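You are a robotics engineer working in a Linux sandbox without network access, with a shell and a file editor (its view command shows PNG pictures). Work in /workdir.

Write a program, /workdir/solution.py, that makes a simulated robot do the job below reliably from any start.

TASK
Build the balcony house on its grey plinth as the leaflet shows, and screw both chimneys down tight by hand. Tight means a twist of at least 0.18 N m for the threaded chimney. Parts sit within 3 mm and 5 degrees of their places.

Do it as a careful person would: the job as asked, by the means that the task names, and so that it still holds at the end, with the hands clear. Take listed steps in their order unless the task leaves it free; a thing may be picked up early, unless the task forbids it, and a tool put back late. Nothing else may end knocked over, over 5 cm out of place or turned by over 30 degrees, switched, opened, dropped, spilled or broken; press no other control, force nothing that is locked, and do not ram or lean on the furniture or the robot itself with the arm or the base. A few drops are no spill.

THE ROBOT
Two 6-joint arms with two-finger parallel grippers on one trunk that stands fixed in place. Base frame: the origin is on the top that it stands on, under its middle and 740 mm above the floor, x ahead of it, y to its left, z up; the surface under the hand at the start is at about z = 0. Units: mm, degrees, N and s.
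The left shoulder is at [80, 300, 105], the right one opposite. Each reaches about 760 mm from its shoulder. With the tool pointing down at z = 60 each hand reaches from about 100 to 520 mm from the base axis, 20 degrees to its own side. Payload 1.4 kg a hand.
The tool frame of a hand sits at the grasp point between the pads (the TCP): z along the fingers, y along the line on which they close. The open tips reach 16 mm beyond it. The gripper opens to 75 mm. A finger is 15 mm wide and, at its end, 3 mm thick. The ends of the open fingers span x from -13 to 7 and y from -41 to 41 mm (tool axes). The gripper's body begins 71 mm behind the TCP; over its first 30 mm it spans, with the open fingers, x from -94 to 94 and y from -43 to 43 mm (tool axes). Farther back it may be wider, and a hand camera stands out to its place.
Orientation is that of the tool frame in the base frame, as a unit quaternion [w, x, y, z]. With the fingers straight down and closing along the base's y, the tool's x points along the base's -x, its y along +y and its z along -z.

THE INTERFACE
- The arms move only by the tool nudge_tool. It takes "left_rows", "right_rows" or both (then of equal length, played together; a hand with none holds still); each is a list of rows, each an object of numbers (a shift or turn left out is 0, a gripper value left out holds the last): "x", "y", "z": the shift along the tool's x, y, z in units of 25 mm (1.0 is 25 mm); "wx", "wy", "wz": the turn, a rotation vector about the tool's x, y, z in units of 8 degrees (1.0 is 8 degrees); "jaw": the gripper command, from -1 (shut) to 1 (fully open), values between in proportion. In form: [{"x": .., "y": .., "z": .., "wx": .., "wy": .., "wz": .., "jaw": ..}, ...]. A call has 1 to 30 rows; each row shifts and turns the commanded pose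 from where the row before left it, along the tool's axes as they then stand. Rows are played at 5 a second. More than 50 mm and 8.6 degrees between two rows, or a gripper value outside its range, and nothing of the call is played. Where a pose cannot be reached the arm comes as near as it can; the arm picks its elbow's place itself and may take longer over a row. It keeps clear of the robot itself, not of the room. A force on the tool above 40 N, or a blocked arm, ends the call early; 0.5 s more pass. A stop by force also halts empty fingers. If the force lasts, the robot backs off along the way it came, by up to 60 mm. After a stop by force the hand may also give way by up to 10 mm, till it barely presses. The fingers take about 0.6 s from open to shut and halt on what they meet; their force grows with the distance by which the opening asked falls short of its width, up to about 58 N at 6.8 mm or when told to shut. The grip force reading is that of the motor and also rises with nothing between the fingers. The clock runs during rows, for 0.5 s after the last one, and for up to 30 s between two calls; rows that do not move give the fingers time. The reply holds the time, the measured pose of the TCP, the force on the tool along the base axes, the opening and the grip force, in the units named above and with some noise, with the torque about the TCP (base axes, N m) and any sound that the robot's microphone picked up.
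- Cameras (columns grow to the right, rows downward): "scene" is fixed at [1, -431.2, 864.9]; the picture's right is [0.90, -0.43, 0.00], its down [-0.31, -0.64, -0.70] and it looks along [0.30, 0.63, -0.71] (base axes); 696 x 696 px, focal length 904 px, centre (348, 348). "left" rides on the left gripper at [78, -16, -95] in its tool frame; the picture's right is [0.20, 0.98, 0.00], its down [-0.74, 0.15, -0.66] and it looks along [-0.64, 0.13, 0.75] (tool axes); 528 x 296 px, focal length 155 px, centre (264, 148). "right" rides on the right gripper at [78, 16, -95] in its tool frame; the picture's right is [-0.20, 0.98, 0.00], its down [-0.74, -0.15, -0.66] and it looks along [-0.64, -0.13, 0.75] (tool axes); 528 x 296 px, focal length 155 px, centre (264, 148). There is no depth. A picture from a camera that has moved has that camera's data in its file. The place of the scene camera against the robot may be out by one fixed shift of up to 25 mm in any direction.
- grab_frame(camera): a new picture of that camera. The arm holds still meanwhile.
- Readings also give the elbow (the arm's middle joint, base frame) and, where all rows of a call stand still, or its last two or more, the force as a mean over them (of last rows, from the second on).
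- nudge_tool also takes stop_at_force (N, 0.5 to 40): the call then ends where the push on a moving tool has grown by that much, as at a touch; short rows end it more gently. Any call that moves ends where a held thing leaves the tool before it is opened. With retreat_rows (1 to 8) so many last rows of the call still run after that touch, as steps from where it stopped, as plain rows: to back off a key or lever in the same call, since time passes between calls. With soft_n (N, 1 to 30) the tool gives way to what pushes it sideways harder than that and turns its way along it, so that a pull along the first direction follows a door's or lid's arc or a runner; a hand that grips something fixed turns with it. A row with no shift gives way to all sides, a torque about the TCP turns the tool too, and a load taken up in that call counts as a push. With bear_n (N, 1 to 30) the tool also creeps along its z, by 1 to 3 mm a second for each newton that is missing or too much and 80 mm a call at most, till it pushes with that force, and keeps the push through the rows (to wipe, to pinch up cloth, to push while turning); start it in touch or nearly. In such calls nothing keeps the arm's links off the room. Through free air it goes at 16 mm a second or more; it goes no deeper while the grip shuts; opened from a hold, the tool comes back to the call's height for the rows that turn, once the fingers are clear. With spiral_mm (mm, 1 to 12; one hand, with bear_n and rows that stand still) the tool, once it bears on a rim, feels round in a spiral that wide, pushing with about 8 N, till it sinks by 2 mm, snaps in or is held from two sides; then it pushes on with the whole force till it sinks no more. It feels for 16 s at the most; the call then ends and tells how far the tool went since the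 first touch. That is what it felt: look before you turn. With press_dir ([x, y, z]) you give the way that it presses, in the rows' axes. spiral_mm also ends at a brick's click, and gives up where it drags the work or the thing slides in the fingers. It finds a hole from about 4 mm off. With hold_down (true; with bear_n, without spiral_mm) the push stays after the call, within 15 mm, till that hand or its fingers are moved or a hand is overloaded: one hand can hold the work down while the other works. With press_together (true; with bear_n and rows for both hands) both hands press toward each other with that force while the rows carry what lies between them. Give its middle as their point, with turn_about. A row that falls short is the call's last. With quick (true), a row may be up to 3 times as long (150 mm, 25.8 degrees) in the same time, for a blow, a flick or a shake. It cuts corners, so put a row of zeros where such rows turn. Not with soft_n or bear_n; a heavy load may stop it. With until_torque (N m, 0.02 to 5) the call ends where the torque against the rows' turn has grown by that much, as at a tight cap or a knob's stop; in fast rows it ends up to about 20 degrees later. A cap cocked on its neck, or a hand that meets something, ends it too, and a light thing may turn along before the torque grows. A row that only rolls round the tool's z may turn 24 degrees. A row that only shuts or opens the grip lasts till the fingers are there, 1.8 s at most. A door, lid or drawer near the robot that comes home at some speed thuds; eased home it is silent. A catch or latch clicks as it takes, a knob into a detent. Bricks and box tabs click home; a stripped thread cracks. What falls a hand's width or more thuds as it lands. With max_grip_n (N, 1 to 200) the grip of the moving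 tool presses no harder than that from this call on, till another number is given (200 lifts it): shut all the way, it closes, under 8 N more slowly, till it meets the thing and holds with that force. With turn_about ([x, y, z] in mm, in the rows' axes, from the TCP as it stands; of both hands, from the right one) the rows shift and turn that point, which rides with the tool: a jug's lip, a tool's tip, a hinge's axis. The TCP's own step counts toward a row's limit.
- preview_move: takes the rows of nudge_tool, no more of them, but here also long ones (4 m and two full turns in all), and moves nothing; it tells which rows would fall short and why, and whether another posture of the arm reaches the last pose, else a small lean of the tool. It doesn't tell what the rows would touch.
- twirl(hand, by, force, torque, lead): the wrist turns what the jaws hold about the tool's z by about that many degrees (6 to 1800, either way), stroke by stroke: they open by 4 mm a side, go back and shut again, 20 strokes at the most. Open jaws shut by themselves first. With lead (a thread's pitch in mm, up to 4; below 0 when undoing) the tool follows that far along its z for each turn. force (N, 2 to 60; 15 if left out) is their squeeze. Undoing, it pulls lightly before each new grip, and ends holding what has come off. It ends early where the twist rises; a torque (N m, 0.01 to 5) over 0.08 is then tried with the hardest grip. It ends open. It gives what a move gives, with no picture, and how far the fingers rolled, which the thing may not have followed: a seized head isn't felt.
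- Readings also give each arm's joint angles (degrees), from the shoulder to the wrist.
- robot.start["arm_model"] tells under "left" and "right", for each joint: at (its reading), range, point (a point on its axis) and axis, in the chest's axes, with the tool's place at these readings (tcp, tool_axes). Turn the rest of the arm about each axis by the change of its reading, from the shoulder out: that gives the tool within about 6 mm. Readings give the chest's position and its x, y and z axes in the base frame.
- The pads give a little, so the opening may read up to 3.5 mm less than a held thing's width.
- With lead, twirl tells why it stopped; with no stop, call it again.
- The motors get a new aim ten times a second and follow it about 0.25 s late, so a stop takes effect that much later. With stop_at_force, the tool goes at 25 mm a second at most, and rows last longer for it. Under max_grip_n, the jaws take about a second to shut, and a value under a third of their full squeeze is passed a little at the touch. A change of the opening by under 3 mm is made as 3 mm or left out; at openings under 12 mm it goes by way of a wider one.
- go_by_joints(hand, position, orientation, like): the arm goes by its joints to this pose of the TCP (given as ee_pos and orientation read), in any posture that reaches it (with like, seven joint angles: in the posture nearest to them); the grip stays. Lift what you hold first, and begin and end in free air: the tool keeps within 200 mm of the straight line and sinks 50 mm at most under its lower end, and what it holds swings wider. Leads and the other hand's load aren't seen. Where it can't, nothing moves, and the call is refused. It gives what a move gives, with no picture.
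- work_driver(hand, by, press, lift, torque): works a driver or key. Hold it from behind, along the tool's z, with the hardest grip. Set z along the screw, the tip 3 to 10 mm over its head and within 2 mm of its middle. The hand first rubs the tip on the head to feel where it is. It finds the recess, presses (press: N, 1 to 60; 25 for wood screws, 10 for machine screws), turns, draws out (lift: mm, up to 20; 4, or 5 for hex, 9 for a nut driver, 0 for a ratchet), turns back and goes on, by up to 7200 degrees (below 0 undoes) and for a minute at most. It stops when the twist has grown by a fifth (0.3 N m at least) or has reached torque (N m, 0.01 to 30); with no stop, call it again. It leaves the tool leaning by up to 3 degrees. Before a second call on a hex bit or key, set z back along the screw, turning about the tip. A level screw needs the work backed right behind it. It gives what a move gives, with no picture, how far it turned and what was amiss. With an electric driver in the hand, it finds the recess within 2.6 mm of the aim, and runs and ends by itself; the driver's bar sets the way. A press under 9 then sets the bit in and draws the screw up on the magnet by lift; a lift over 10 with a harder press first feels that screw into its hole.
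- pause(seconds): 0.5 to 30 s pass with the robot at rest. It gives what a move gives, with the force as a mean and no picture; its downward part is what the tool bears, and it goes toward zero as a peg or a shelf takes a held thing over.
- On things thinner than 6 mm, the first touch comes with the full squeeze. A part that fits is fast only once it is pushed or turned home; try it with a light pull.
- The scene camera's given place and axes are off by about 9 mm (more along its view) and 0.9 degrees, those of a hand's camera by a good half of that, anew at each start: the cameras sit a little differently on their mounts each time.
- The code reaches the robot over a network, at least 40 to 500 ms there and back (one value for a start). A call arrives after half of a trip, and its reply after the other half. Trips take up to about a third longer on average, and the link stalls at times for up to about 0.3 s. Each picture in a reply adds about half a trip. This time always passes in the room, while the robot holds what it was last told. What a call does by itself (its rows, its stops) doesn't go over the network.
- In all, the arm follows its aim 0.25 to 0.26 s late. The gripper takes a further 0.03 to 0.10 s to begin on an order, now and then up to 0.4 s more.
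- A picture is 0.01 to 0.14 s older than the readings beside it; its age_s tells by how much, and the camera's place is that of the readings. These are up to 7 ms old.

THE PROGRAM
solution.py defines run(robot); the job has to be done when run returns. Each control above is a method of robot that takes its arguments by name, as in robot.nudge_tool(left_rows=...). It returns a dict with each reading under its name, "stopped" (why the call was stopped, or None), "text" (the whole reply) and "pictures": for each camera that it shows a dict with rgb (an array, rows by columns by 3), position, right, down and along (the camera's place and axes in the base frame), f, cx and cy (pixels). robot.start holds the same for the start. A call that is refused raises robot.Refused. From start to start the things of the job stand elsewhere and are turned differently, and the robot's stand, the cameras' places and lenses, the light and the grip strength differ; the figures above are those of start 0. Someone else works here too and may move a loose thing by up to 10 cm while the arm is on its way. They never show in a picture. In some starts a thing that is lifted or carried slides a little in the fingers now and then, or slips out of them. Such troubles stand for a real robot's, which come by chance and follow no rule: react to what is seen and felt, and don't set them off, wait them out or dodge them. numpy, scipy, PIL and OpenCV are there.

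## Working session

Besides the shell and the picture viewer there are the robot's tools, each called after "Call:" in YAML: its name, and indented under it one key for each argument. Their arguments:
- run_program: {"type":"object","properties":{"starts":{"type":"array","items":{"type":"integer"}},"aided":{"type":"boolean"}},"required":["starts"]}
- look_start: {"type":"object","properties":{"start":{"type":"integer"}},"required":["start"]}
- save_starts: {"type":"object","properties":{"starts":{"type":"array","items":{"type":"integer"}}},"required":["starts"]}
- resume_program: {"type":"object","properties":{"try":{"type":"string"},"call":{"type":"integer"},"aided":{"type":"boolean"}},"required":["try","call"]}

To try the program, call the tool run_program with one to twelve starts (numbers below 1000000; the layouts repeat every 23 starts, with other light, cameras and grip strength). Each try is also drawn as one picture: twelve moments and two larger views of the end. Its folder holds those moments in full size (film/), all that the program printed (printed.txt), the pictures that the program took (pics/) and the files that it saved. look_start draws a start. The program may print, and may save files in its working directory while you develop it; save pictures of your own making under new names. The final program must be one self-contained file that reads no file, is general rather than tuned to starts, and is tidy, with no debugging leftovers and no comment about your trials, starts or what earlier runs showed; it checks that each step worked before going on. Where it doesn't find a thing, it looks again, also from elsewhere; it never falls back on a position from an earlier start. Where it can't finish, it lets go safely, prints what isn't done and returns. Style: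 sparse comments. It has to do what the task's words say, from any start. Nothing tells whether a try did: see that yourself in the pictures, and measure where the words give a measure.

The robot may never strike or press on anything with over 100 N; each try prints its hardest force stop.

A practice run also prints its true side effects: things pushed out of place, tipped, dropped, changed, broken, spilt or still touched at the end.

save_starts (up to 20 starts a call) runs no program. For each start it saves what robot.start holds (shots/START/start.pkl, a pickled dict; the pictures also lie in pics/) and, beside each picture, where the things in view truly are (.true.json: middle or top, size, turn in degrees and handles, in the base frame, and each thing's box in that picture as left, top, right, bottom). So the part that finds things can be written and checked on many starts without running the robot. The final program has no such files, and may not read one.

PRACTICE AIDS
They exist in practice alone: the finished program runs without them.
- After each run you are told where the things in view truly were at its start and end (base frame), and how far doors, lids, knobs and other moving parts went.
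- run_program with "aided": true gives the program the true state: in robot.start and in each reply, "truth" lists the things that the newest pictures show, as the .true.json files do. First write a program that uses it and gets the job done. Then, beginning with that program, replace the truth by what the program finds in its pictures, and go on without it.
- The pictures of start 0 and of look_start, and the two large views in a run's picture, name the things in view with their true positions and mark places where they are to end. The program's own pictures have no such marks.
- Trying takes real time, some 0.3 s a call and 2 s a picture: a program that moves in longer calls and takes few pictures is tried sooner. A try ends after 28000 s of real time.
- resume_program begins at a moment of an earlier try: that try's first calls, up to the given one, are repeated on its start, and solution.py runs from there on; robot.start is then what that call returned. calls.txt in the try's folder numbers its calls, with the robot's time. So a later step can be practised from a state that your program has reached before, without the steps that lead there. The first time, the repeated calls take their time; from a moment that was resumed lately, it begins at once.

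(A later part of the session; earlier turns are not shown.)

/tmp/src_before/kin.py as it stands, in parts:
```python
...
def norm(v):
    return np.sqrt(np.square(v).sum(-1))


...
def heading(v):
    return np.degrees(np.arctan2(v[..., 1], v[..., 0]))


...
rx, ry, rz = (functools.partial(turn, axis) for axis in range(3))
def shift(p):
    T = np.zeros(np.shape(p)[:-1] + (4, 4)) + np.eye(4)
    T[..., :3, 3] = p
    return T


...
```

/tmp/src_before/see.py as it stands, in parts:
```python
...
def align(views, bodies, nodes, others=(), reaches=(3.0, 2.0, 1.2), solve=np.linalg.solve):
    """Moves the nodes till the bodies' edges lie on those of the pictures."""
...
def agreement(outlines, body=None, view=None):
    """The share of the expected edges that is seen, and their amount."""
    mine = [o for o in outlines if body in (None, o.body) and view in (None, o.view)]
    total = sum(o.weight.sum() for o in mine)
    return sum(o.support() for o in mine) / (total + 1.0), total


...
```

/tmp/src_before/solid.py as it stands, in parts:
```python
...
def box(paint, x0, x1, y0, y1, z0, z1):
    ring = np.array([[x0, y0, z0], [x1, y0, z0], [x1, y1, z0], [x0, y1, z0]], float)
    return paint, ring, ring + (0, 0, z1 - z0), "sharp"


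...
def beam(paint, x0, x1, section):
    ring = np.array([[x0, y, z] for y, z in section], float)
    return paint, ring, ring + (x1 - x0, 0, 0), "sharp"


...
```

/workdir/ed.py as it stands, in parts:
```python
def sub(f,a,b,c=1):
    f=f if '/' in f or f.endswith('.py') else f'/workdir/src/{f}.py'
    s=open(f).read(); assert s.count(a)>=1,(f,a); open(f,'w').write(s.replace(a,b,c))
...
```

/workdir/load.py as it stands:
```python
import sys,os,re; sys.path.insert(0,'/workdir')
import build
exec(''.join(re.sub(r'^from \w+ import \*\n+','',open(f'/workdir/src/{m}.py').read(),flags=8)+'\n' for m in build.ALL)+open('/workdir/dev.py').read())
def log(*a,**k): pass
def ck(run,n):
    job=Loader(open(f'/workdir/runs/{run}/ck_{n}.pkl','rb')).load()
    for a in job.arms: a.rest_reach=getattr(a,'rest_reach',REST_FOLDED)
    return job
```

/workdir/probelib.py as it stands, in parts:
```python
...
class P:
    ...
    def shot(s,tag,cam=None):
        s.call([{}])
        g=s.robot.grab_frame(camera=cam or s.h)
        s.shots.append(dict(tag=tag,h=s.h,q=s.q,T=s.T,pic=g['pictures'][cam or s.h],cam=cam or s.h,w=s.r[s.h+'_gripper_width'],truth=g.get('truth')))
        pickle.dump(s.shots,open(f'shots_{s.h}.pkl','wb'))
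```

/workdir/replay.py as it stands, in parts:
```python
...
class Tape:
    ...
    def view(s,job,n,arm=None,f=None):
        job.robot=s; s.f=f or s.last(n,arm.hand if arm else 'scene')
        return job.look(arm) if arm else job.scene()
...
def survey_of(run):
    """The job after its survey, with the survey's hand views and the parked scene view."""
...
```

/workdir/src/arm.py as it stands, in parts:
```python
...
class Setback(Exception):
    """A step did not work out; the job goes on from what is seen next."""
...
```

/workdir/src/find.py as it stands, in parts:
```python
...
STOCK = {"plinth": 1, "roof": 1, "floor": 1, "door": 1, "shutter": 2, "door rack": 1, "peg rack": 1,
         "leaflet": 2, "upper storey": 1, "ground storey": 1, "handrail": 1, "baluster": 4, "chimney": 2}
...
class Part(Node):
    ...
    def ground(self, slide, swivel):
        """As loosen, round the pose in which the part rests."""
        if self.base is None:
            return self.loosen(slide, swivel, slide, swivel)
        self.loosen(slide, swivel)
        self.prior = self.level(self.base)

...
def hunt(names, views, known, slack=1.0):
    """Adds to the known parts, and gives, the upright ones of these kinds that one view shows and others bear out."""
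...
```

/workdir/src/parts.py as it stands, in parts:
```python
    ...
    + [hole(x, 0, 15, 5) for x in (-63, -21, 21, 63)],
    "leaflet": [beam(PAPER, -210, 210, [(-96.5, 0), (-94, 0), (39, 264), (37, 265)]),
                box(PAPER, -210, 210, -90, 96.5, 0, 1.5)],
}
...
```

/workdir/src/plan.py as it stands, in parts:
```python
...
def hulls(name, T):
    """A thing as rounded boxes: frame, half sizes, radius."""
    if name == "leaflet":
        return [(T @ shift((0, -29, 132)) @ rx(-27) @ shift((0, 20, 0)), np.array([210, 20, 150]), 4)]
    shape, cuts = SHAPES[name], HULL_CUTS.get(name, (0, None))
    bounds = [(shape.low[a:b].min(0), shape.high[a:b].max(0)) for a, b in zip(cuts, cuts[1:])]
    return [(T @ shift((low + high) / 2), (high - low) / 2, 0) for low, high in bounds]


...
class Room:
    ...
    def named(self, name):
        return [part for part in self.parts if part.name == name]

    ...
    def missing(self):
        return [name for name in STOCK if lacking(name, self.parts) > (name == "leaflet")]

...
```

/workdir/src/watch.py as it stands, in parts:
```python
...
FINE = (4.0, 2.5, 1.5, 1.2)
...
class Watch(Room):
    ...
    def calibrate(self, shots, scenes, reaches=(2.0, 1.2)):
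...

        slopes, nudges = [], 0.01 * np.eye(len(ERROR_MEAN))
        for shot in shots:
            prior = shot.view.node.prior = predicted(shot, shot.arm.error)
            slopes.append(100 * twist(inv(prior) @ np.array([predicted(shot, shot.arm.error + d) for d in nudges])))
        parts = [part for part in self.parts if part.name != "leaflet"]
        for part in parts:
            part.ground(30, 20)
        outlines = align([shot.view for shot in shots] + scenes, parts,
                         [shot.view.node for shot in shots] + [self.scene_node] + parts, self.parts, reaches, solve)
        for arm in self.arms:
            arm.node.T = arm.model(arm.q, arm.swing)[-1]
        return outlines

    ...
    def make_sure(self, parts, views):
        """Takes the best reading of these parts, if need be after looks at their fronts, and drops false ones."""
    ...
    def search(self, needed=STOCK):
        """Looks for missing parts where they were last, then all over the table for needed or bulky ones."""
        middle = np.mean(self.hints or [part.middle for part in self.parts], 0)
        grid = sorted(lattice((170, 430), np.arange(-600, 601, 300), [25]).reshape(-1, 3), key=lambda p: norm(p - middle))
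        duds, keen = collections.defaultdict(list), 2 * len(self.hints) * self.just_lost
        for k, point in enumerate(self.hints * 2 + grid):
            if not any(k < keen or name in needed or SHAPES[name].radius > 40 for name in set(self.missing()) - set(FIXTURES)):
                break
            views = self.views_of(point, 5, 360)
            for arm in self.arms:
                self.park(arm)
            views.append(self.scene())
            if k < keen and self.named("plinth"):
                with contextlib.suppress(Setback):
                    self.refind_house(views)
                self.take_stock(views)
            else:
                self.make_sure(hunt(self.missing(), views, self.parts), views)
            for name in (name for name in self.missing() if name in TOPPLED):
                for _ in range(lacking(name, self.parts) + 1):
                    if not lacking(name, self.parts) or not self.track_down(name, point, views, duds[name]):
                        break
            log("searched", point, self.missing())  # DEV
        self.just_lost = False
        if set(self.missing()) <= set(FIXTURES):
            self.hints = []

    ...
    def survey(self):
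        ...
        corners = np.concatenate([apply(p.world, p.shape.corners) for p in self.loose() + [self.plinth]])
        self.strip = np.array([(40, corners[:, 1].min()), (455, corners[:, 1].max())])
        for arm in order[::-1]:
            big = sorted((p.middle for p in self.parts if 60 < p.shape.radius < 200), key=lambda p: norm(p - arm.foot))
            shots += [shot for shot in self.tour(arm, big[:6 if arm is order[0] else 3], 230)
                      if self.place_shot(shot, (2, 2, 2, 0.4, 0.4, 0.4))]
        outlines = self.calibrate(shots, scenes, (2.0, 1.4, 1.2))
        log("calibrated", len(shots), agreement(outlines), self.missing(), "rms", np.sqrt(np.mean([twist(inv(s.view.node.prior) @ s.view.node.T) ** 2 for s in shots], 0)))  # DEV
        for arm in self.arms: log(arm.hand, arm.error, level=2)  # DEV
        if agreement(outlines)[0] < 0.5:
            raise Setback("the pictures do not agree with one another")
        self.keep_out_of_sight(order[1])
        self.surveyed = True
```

View /workdir/v/m.jpg

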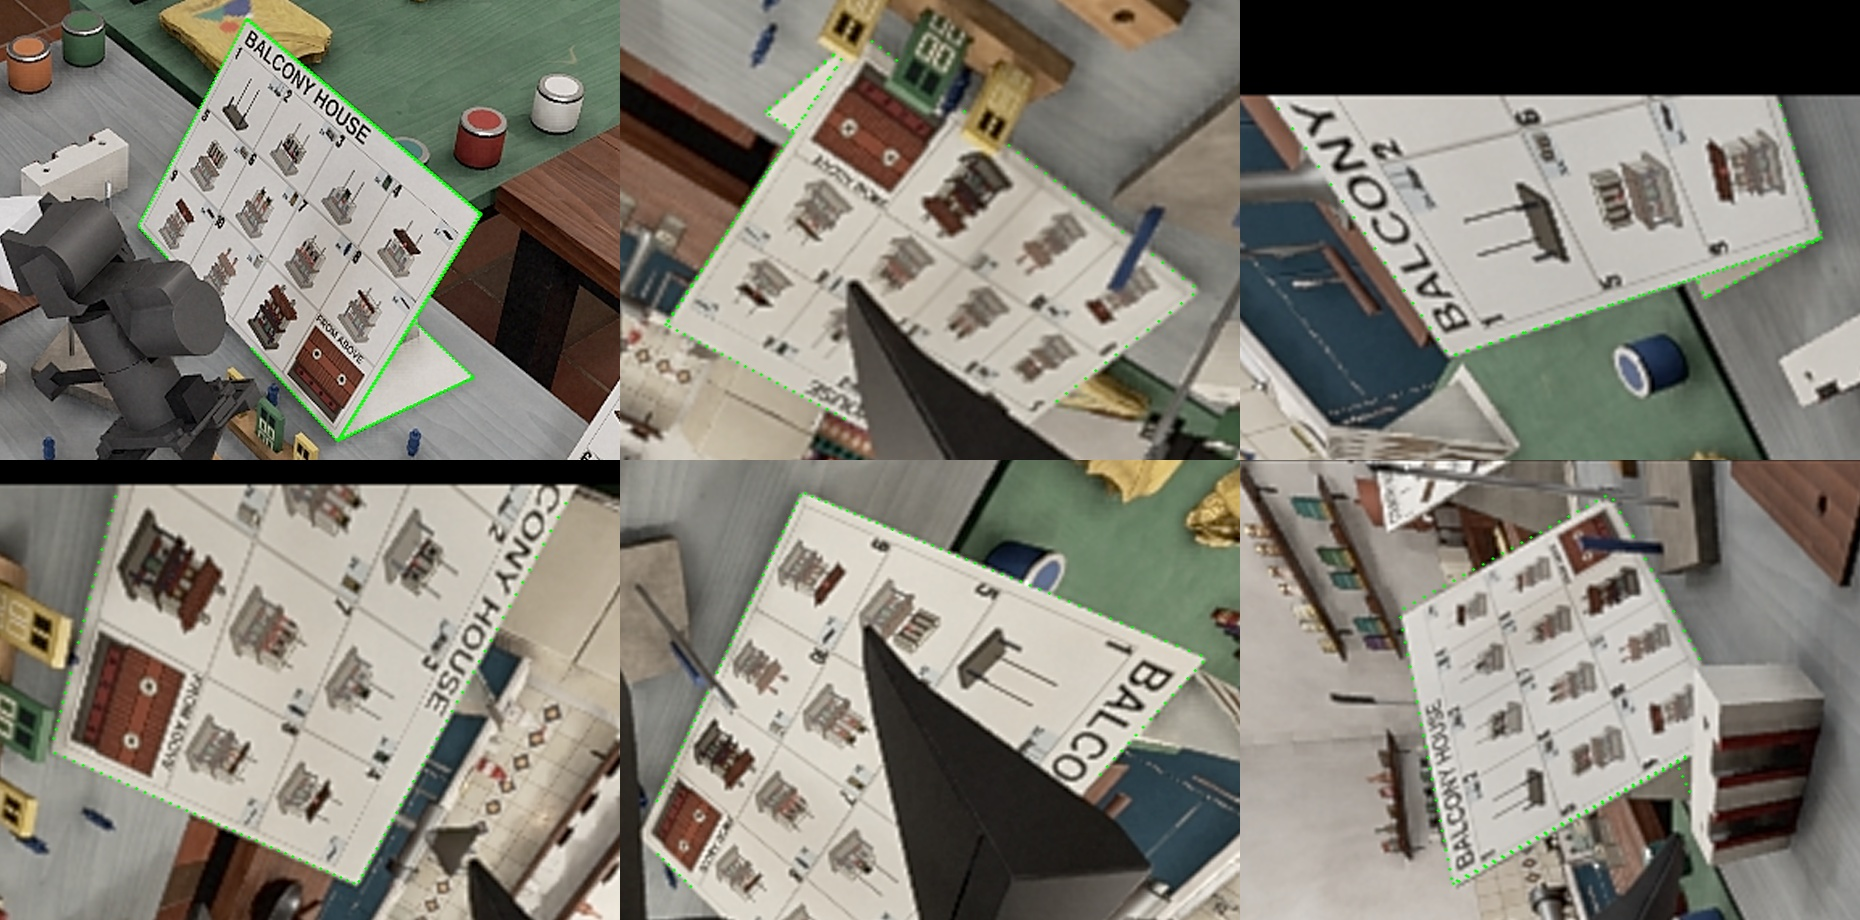

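```bash
cd /workdir && cat ed.py | head -20; python - <<'E'
from ed import *
sub('parts','''    "leaflet": [beam(PAPER, -210, 210, [(-96.5, 0), (-94, 0), (39, 264), (37, 265)]),
                box(PAPER, -210, 210, -90, 96.5, 0, 1.5)],''','''    "leaflet": [beam(PAPER, -211, 211, [(-96.5, 0), (-94, 0), (51.5, 263.5), (49.5, 264.5)]),
                box(PAPER, -211, 211, -90, 96.5, 0, 1.5)],''')
E
cat > t12.py <<'E'
exec(open('/workdir/replay.py').read())
import time
M=[]
def log(*a,**k):
    if a[0]=='hunt': M.append(round(float(a[-1]),2))
runs=sorted((r.split('/')[-1] for p in sys.argv[2:] for r in glob.glob(f'runs/{p}*')),key=lambda r:int(r.split('start')[1])%23)
for run in runs[int(sys.argv[1])::2]:
    job,views,scene=survey_of(run); M.clear(); t=time.process_time()
    known=[p for p in job.parts if p.name!='leaflet']
    f=hunt(['leaflet'],[scene]+views[:16],known)
    print('%02d'%(int(run.split('start')[1])%23),run[9:],[(*p.T[:2,3].round().astype(int).tolist(),round(float(heading(p.T[:,0])))) for p in f],M,'%.0fs'%(time.process_time()-t),flush=True)
E
(timeout 560 python t12.py 0 033 035 036 > /tmp/a.txt & timeout 560 python t12.py 1 033 035 036 > /tmp/b.txt; wait); sort /tmp/a.txt /tmp/b.txt
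```

```text
def sub(f,a,b,c=1):
    f=f if '/' in f or f.endswith('.py') else f'/workdir/src/{f}.py'
    s=open(f).read(); assert s.count(a)>=1,(f,a); open(f,'w').write(s.replace(a,b,c))
def swap(f,start,end,new):
    f=f if '/' in f or f.endswith('.py') else f'/workdir/src/{f}.py'
    s=open(f).read(); i=s.index(start); j=s.index(end,i+len(start)) if end else len(s); open(f,'w').write(s[:i]+new+s[j:])
00 115 [(624, 158, -90)] [0.87, 0.0, 0.0, 0.0, 0.06, 0.09, 0.11] 2s
00 138 [(625, 163, -90)] [0.75, 0.0, 0.05, 0.03, 0.14, 0.14] 1s
01 116 [(636, -195, -90)] [0.61, 0.0, 0.0, 0.0, 0.0, 0.09, 0.1, 0.17] 1s
01 139 [(635, -197, -90), (590, -883, -90)] [0.82, 0.0, 0.0, 0.0, 0.0, 0.0, 0.48] 2s
02 117 [(632, 99, -90)] [0.8, 0.09, 0.09, 0.07, 0.0, 0.15, 0.02] 1s
02 140 [(632, 103, -90)] [0.82, 0.0, 0.07, 0.0, 0.0, 0.03, 0.0] 1s
03 118 [(626, -202, -90), (575, -885, -90)] [0.14, 0.82, 0.0, 0.09, 0.0, 0.67] 1s
03 141 [(629, -204, -90)] [0.87, 0.1, 0.0, 0.0, 0.12, 0.15, 0.24, 0.15] 2s
04 119 [(627, -212, -89), (603, -882, -89)] [0.13, 0.2, 0.85, 0.47] 1s
04 142 [(623, -217, -89)] [0.83, 0.0, 0.0, 0.0, 0.17, 0.0] 1s
05 120 [(626, 237, -88)] [0.79, 0.0, 0.08, 0.0, 0.0, 0.05, 0.0] 1s
05 143 [(623, 239, -87)] [0.79, 0.0, 0.0, 0.08, 0.14, 0.04, 0.06, 0.11] 2s
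06 121 [(643, 197, -90)] [0.26, 0.85, 0.0, 0.1, 0.0, 0.0, 0.09] 1s
06 144 [(644, 202, -90)] [0.78, 0.0, 0.15, 0.11, 0.07, 0.17] 1s
07 122 [(610, -234, -94)] [0.75, 0.12, 0.12, 0.0, 0.08, 0.0] 1s
07 145 [(610, -235, -94), (591, -879, -90)] [0.89, 0.13, 0.12, 0.13, 0.58] 1s
08 146 [(607, 150, -90)] [0.2, 0.65, 0.09, 0.2, 0.09, 0.1, 0.06, 0.03] 2s
09 124 [(636, 200, -90)] [0.73, 0.06, 0.16, 0.02, 0.09, 0.13] 1s
10 125 [(635, 98, -90)] [0.81, 0.0, 0.11, 0.0, 0.08, 0.0, 0.26] 1s
11 126 [(641, 192, -90)] [0.61, 0.0, 0.0, 0.1, 0.14, 0.24, 0.13] 1s
11 126 [(641, 202, -90), (594, -479, -90)] [0.85, 0.0, 0.0, 0.0, 0.11, 0.1, 0.7] 1s
12 127 [(634, -194, -88), (594, -881, -90)] [0.45, 0.0, 0.0, 0.0, 0.58] 1s
13 105 [(630, -191, -90), (584, -896, -90)] [0.74, 0.0, 0.07, 0.49] 1s
13 128 [(629, -192, -91), (584, -890, -90)] [0.84, 0.0, 0.0, 0.57] 1s
14 129 [(610, 167, -91), (590, -484, -89)] [0.82, 0.0, 0.0, 0.11, 0.08, 0.03, 0.18, 0.6] 1s
15 130 [(631, -203, -90)] [0.17, 0.13, 0.78, 0.0, 0.0, 0.09, 0.09, 0.15] 1s
16 131 [(624, -192, -91), (581, -888, -90)] [0.11, 0.45, 0.0, 0.0, 0.09, 0.0, 0.0, 0.43] 1s
17 132 [(631, 113, -87), (600, -579, -90)] [0.72, 0.0, 0.11, 0.0, 0.0, 0.65] 1s
18 110 [(629, 95, -89)] [0.79, 0.04, 0.0, 0.0, 0.0] 1s
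18 133 [(628, 97, -89)] [0.82, 0.0, 0.16, 0.0, 0.13, 0.12] 1s
19 111 [(643, -209, -89)] [0.52, 0.05, 0.1, 0.17, 0.14, 0.07] 1s
19 134 [(641, -201, -90), (591, -884, -90)] [0.84, 0.0, 0.18, 0.69] 1s
20 135 [(634, 200, -90)] [0.81, 0.0, 0.0, 0.07, 0.08, 0.12] 2s
21 136 [(621, 142, -88), (635, -469, -87)] [0.77, 0.0, 0.0, 0.37] 1s
22 114 [(639, 95, -90), (592, -588, -90)] [0.78, 0.14, 0.13, 0.0, 0.07, 0.62] 1s
22 137 [(638, 92, -91)] [0.83, 0.17, 0.0, 0.16] 1s
```

```bash
cd /workdir && python - <<'E'
from ed import *
sub('plan','''shift((0, -29, 132)) @ rx(-27) @ shift((0, 20, 0)), np.array([210, 20, 150]), 4)]''','''shift((0, -23.5, 132)) @ rx(-29) @ shift((0, 20, 0)), np.array([211, 20, 151]), 4)]''')
sub('watch','''        outlines = align([shot.view for shot in shots] + scenes, parts,
                         [shot.view.node for shot in shots] + [self.scene_node] + parts, self.parts, reaches, solve)
''','''        views, nodes = [shot.view for shot in shots] + scenes, [shot.view.node for shot in shots] + [self.scene_node]
        outlines = align(views, parts, nodes + parts, self.parts, reaches, solve)
        for leaflet in self.named("leaflet"):
            leaflet.ground(20, 5)
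            align(views, [leaflet], [leaflet], self.parts, (9.0, 6.0, *FINE))
''')
sub('watch','''        self.make_sure(hunt(self.missing(), views, self.parts), views)
        log("hunted", self.missing())  # DEV
        self.search()
        if not self.named("plinth") or not self.named("leaflet"):
            raise Setback("the plinth or the leaflet is not in sight")
''','''        self.make_sure(hunt(STOCK, views, self.parts), views)
        log("hunted", self.missing())  # DEV
        self.search()
        if not any(norm(a.middle - b.middle) < 500 for a in self.named("plinth") for b in self.named("leaflet")):
            raise Setback("the plinth or its leaflet is not in sight")
''')
sub('watch','''        for arm in self.arms: log(arm.hand, arm.error, level=2)  # DEV
''','''        for arm in self.arms: log(arm.hand, arm.error, level=2)  # DEV
        log("leaflets", [(p.T[:2, 3].round(), heading(p.T[:, 0]).round()) for p in self.named("leaflet")])  # DEV
''')
E
cat > t12.py <<'E'
exec(open('/workdir/replay.py').read())
import time
runs=sorted((r.split('/')[-1] for p in sys.argv[2:] for r in glob.glob(f'runs/{p}*')),key=lambda r:int(r.split('start')[1])%23)
f=lambda p:(*p.T[:2,3].round().astype(int).tolist(),round(float(heading(p.T[:,0]))))
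for run in runs[int(sys.argv[1])::2]:
    job,views,scene=survey_of(run); t=time.process_time(); out=[]
    for L in job.named('leaflet'):
        a=f(L); L.ground(20,5); O=align([scene]+views,[L],[L],job.parts,(9,6,*FINE)); out.append(f'{a[:2]}->{f(L)} {agreement(O)[0]:.2f}')
    print('%02d'%(int(run.split('start')[1])%23),run[9:],*out,'%.1fs'%(time.process_time()-t),flush=True)
E
(timeout 560 python t12.py 0 033 035 036 > /tmp/a.txt & timeout 560 python t12.py 1 033 035 036 > /tmp/b.txt; wait); sort /tmp/a.txt /tmp/b.txt
```

```text
00 115 (638, 157)->(625, 159, -90) 0.79 0.5s
00 138 (646, 168)->(630, 162, -90) 0.59 0.6s
01 116 (650, -194)->(639, -197, -90) 0.62 0.5s
01 139 (669, -200)->(651, -196, -87) 0.41 0.7s
02 117 (639, 106)->(632, 99, -90) 0.78 0.5s
02 140 (656, 118)->(634, 104, -90) 0.62 0.6s
03 118 (640, -201)->(626, -202, -90) 0.75 (589, -884)->(575, -884, -90) 0.73 1.1s
03 141 (657, -216)->(633, -205, -91) 0.63 0.6s
04 119 (609, -873)->(601, -879, -89) 0.68 (653, -204)->(627, -212, -89) 0.80 1.2s
04 142 (619, -189)->(626, -207, -91) 0.49 0.8s
05 120 (637, 236)->(627, 236, -88) 0.72 0.5s
05 143 (630, 236)->(622, 238, -87) 0.76 0.5s
06 121 (660, 203)->(643, 197, -90) 0.75 1.0s
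06 144 (662, 209)->(643, 201, -90) 0.75 1.0s
07 122 (622, -234)->(610, -234, -94) 0.76 0.7s
07 145 (629, -229)->(611, -235, -94) 0.83 (599, -876)->(589, -880, -90) 0.70 0.7s
08 146 (606, 150)->(605, 150, -90) 0.70 0.3s
09 124 (653, 215)->(637, 200, -90) 0.71 0.5s
10 125 (642, 83)->(639, 96, -91) 0.64 0.5s
11 126 (603, 184)->(613, 196, -96) 0.29 1.6s
11 126 (636, -477)->(614, -478, -89) 0.37 (649, 204)->(641, 202, -90) 0.75 0.7s
12 127 (655, -187)->(640, -195, -90) 0.72 (594, -860)->(594, -880, -90) 0.63 1.0s
13 105 (580, -886)->(580, -887, -90) 0.64 (640, -194)->(628, -192, -91) 0.77 1.0s
13 128 (640, -191)->(629, -191, -91) 0.76 (584, -886)->(583, -886, -90) 0.73 1.0s
14 129 (634, 162)->(622, 165, -91) 0.52 0.5s
15 130 (638, -208)->(631, -202, -90) 0.75 0.5s
16 131 (652, -192)->(628, -193, -90) 0.67 0.5s
17 132 (643, 121)->(631, 111, -87) 0.75 (598, -574)->(599, -579, -90) 0.71 0.8s
18 110 (635, 104)->(629, 95, -89) 0.67 0.5s
18 133 (628, 97)->(629, 96, -89) 0.71 0.4s
19 111 (641, -201)->(637, -200, -90) 0.83 0.5s
19 134 (601, -882)->(590, -883, -90) 0.78 (657, -203)->(642, -201, -90) 0.79 0.9s
20 135 (642, 220)->(637, 204, -92) 0.61 0.5s
21 136 (635, 158)->(621, 142, -88) 0.74 0.7s
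22 114 (616, -585)->(594, -587, -88) 0.52 (645, 101)->(639, 94, -90) 0.70 1.0s
22 137 (654, 91)->(638, 91, -90) 0.71 0.6s
```

```bash
cd /workdir && ls && diff -r old/src_037 src
```

```text
__pycache__
an2.py
an5.py
an8.py
bias.py
build.py
cfg.json
col.npz
data6.py
dev.py
drift.py
drift2.py
dry.py
dry2.py
dry3.py
e022.txt
e037.txt
e1.py
e2.py
e3.py
e4.py
e5.py
e6.py
e7.py
ed.py
ends.py
exp1.py
fallen.py
feel2.py
feelstats.py
fin.py
fin2.py
fr.pkl
front.py
giveup.py
grasp_stats.py
holdstats.py
lastpics.py
lay.py
leadplot.py
lf.py
lfmove.py
lfwhen.py
lg.sh
lint.py
load.py
mv.py
nearfoot.py
off.py
old
par.json
pick.py
pics
probe4.py
probe5.py
probe6.py
probe7.py
probe8.py
probelib.py
relay.py
replay.py
resume.txt
runs
sc.py
seq.py
shots
slips.py
solution.py
src
start0
swivel.py
t1.py
t10.py
t11.py
t12.py
t2.py
t3.py
t4.py
t5.py
t6.py
t7.py
t8.py
t9.py
t9b.py
t_D.py
t_depth.py
t_duel.py
t_exist.py
t_find.py
t_flip.py
t_flip2.py
t_flip3.py
t_loc.py
t_misread.py
t_rail.py
t_ratio.py
t_rest.py
t_rest2.py
t_search.py
t_site.py
tl.py
v
vw.py
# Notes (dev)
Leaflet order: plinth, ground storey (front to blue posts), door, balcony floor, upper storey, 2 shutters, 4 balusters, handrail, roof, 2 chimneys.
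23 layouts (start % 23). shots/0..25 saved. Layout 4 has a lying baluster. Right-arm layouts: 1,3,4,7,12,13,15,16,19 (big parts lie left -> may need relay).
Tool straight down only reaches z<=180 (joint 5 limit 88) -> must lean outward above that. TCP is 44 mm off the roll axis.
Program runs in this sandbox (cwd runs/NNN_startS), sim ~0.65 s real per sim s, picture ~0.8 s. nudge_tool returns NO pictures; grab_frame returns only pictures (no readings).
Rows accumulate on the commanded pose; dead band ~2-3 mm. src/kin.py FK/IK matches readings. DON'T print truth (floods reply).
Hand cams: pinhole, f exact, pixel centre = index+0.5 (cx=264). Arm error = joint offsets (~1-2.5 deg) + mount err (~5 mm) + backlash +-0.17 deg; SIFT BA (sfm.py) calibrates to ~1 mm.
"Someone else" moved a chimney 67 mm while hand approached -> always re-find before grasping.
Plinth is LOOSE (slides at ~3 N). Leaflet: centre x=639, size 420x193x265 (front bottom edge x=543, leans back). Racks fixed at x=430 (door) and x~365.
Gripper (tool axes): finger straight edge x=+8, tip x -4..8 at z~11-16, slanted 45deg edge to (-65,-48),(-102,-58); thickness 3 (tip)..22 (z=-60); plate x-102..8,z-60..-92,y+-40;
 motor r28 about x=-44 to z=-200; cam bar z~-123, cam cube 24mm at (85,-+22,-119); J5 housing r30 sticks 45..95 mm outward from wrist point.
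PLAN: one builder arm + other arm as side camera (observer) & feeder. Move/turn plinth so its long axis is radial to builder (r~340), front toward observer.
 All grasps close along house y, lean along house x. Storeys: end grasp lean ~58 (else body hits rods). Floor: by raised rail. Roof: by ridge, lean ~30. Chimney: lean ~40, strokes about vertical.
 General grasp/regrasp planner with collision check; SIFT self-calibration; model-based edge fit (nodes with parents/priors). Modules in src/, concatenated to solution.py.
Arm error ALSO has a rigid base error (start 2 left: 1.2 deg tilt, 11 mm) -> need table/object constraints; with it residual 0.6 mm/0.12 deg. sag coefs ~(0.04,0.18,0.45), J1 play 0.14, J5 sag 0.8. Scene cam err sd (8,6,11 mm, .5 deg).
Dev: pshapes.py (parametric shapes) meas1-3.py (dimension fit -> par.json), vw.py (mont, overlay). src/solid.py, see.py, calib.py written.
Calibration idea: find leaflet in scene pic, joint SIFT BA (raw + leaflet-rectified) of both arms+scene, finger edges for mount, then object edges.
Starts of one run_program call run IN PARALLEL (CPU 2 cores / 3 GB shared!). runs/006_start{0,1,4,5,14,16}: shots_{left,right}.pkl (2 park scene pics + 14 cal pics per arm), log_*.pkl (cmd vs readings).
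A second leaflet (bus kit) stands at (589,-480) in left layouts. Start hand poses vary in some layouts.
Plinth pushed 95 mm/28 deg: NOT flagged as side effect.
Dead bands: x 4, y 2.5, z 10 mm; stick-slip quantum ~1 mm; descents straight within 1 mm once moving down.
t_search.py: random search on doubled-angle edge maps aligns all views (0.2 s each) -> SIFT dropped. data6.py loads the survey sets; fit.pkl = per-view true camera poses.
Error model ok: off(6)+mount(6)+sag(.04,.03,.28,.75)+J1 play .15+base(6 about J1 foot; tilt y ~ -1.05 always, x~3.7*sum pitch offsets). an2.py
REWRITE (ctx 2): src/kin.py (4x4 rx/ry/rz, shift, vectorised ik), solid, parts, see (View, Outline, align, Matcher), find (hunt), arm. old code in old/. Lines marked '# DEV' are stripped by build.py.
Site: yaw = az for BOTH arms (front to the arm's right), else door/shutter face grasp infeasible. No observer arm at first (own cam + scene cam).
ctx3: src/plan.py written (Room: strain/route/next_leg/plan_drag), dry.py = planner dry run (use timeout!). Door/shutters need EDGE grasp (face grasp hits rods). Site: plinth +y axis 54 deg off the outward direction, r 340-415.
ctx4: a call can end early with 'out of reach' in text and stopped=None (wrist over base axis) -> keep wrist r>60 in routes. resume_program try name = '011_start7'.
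Screwing (run 014): pitch 1 mm, ~1470 deg to seat, then torque_z reading rises 0.0064 Nm/deg (running 0.04+-0.025, sticking noise 0.07); house turns at 0.45; no crack at 0.46. 90 deg strokes at lean 42 feasible (+-60). Sim ~1.9 s real per sim s with whole house.
diff -r old/src_037/parts.py src/parts.py
49,50c49,50
<     "leaflet": [beam(PAPER, -210, 210, [(-96.5, 0), (-94, 0), (39, 264), (37, 265)]),
<                 box(PAPER, -210, 210, -90, 96.5, 0, 1.5)],
---
>     "leaflet": [beam(PAPER, -211, 211, [(-96.5, 0), (-94, 0), (51.5, 263.5), (49.5, 264.5)]),
>                 box(PAPER, -211, 211, -90, 96.5, 0, 1.5)],
diff -r old/src_037/plan.py src/plan.py
95c95
<         return [(T @ shift((0, -29, 132)) @ rx(-27) @ shift((0, 20, 0)), np.array([210, 20, 150]), 4)]
---
>         return [(T @ shift((0, -23.5, 132)) @ rx(-29) @ shift((0, 20, 0)), np.array([211, 20, 151]), 4)]
diff -r old/src_037/watch.py src/watch.py
117,118c117,121
<         outlines = align([shot.view for shot in shots] + scenes, parts,
<                          [shot.view.node for shot in shots] + [self.scene_node] + parts, self.parts, reaches, solve)
---
>         views, nodes = [shot.view for shot in shots] + scenes, [shot.view.node for shot in shots] + [self.scene_node]
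>         outlines = align(views, parts, nodes + parts, self.parts, reaches, solve)
>         for leaflet in self.named("leaflet"):
>             leaflet.ground(20, 5)
>             align(views, [leaflet], [leaflet], self.parts, (9.0, 6.0, *FINE))
307c310
<         self.make_sure(hunt(self.missing(), views, self.parts), views)
---
>         self.make_sure(hunt(STOCK, views, self.parts), views)
310,311c313,314
<         if not self.named("plinth") or not self.named("leaflet"):
<             raise Setback("the plinth or the leaflet is not in sight")
---
>         if not any(norm(a.middle - b.middle) < 500 for a in self.named("plinth") for b in self.named("leaflet")):
>             raise Setback("the plinth or its leaflet is not in sight")
320a324
>         log("leaflets", [(p.T[:2, 3].round(), heading(p.T[:, 0]).round()) for p in self.named("leaflet")])  # DEV
```

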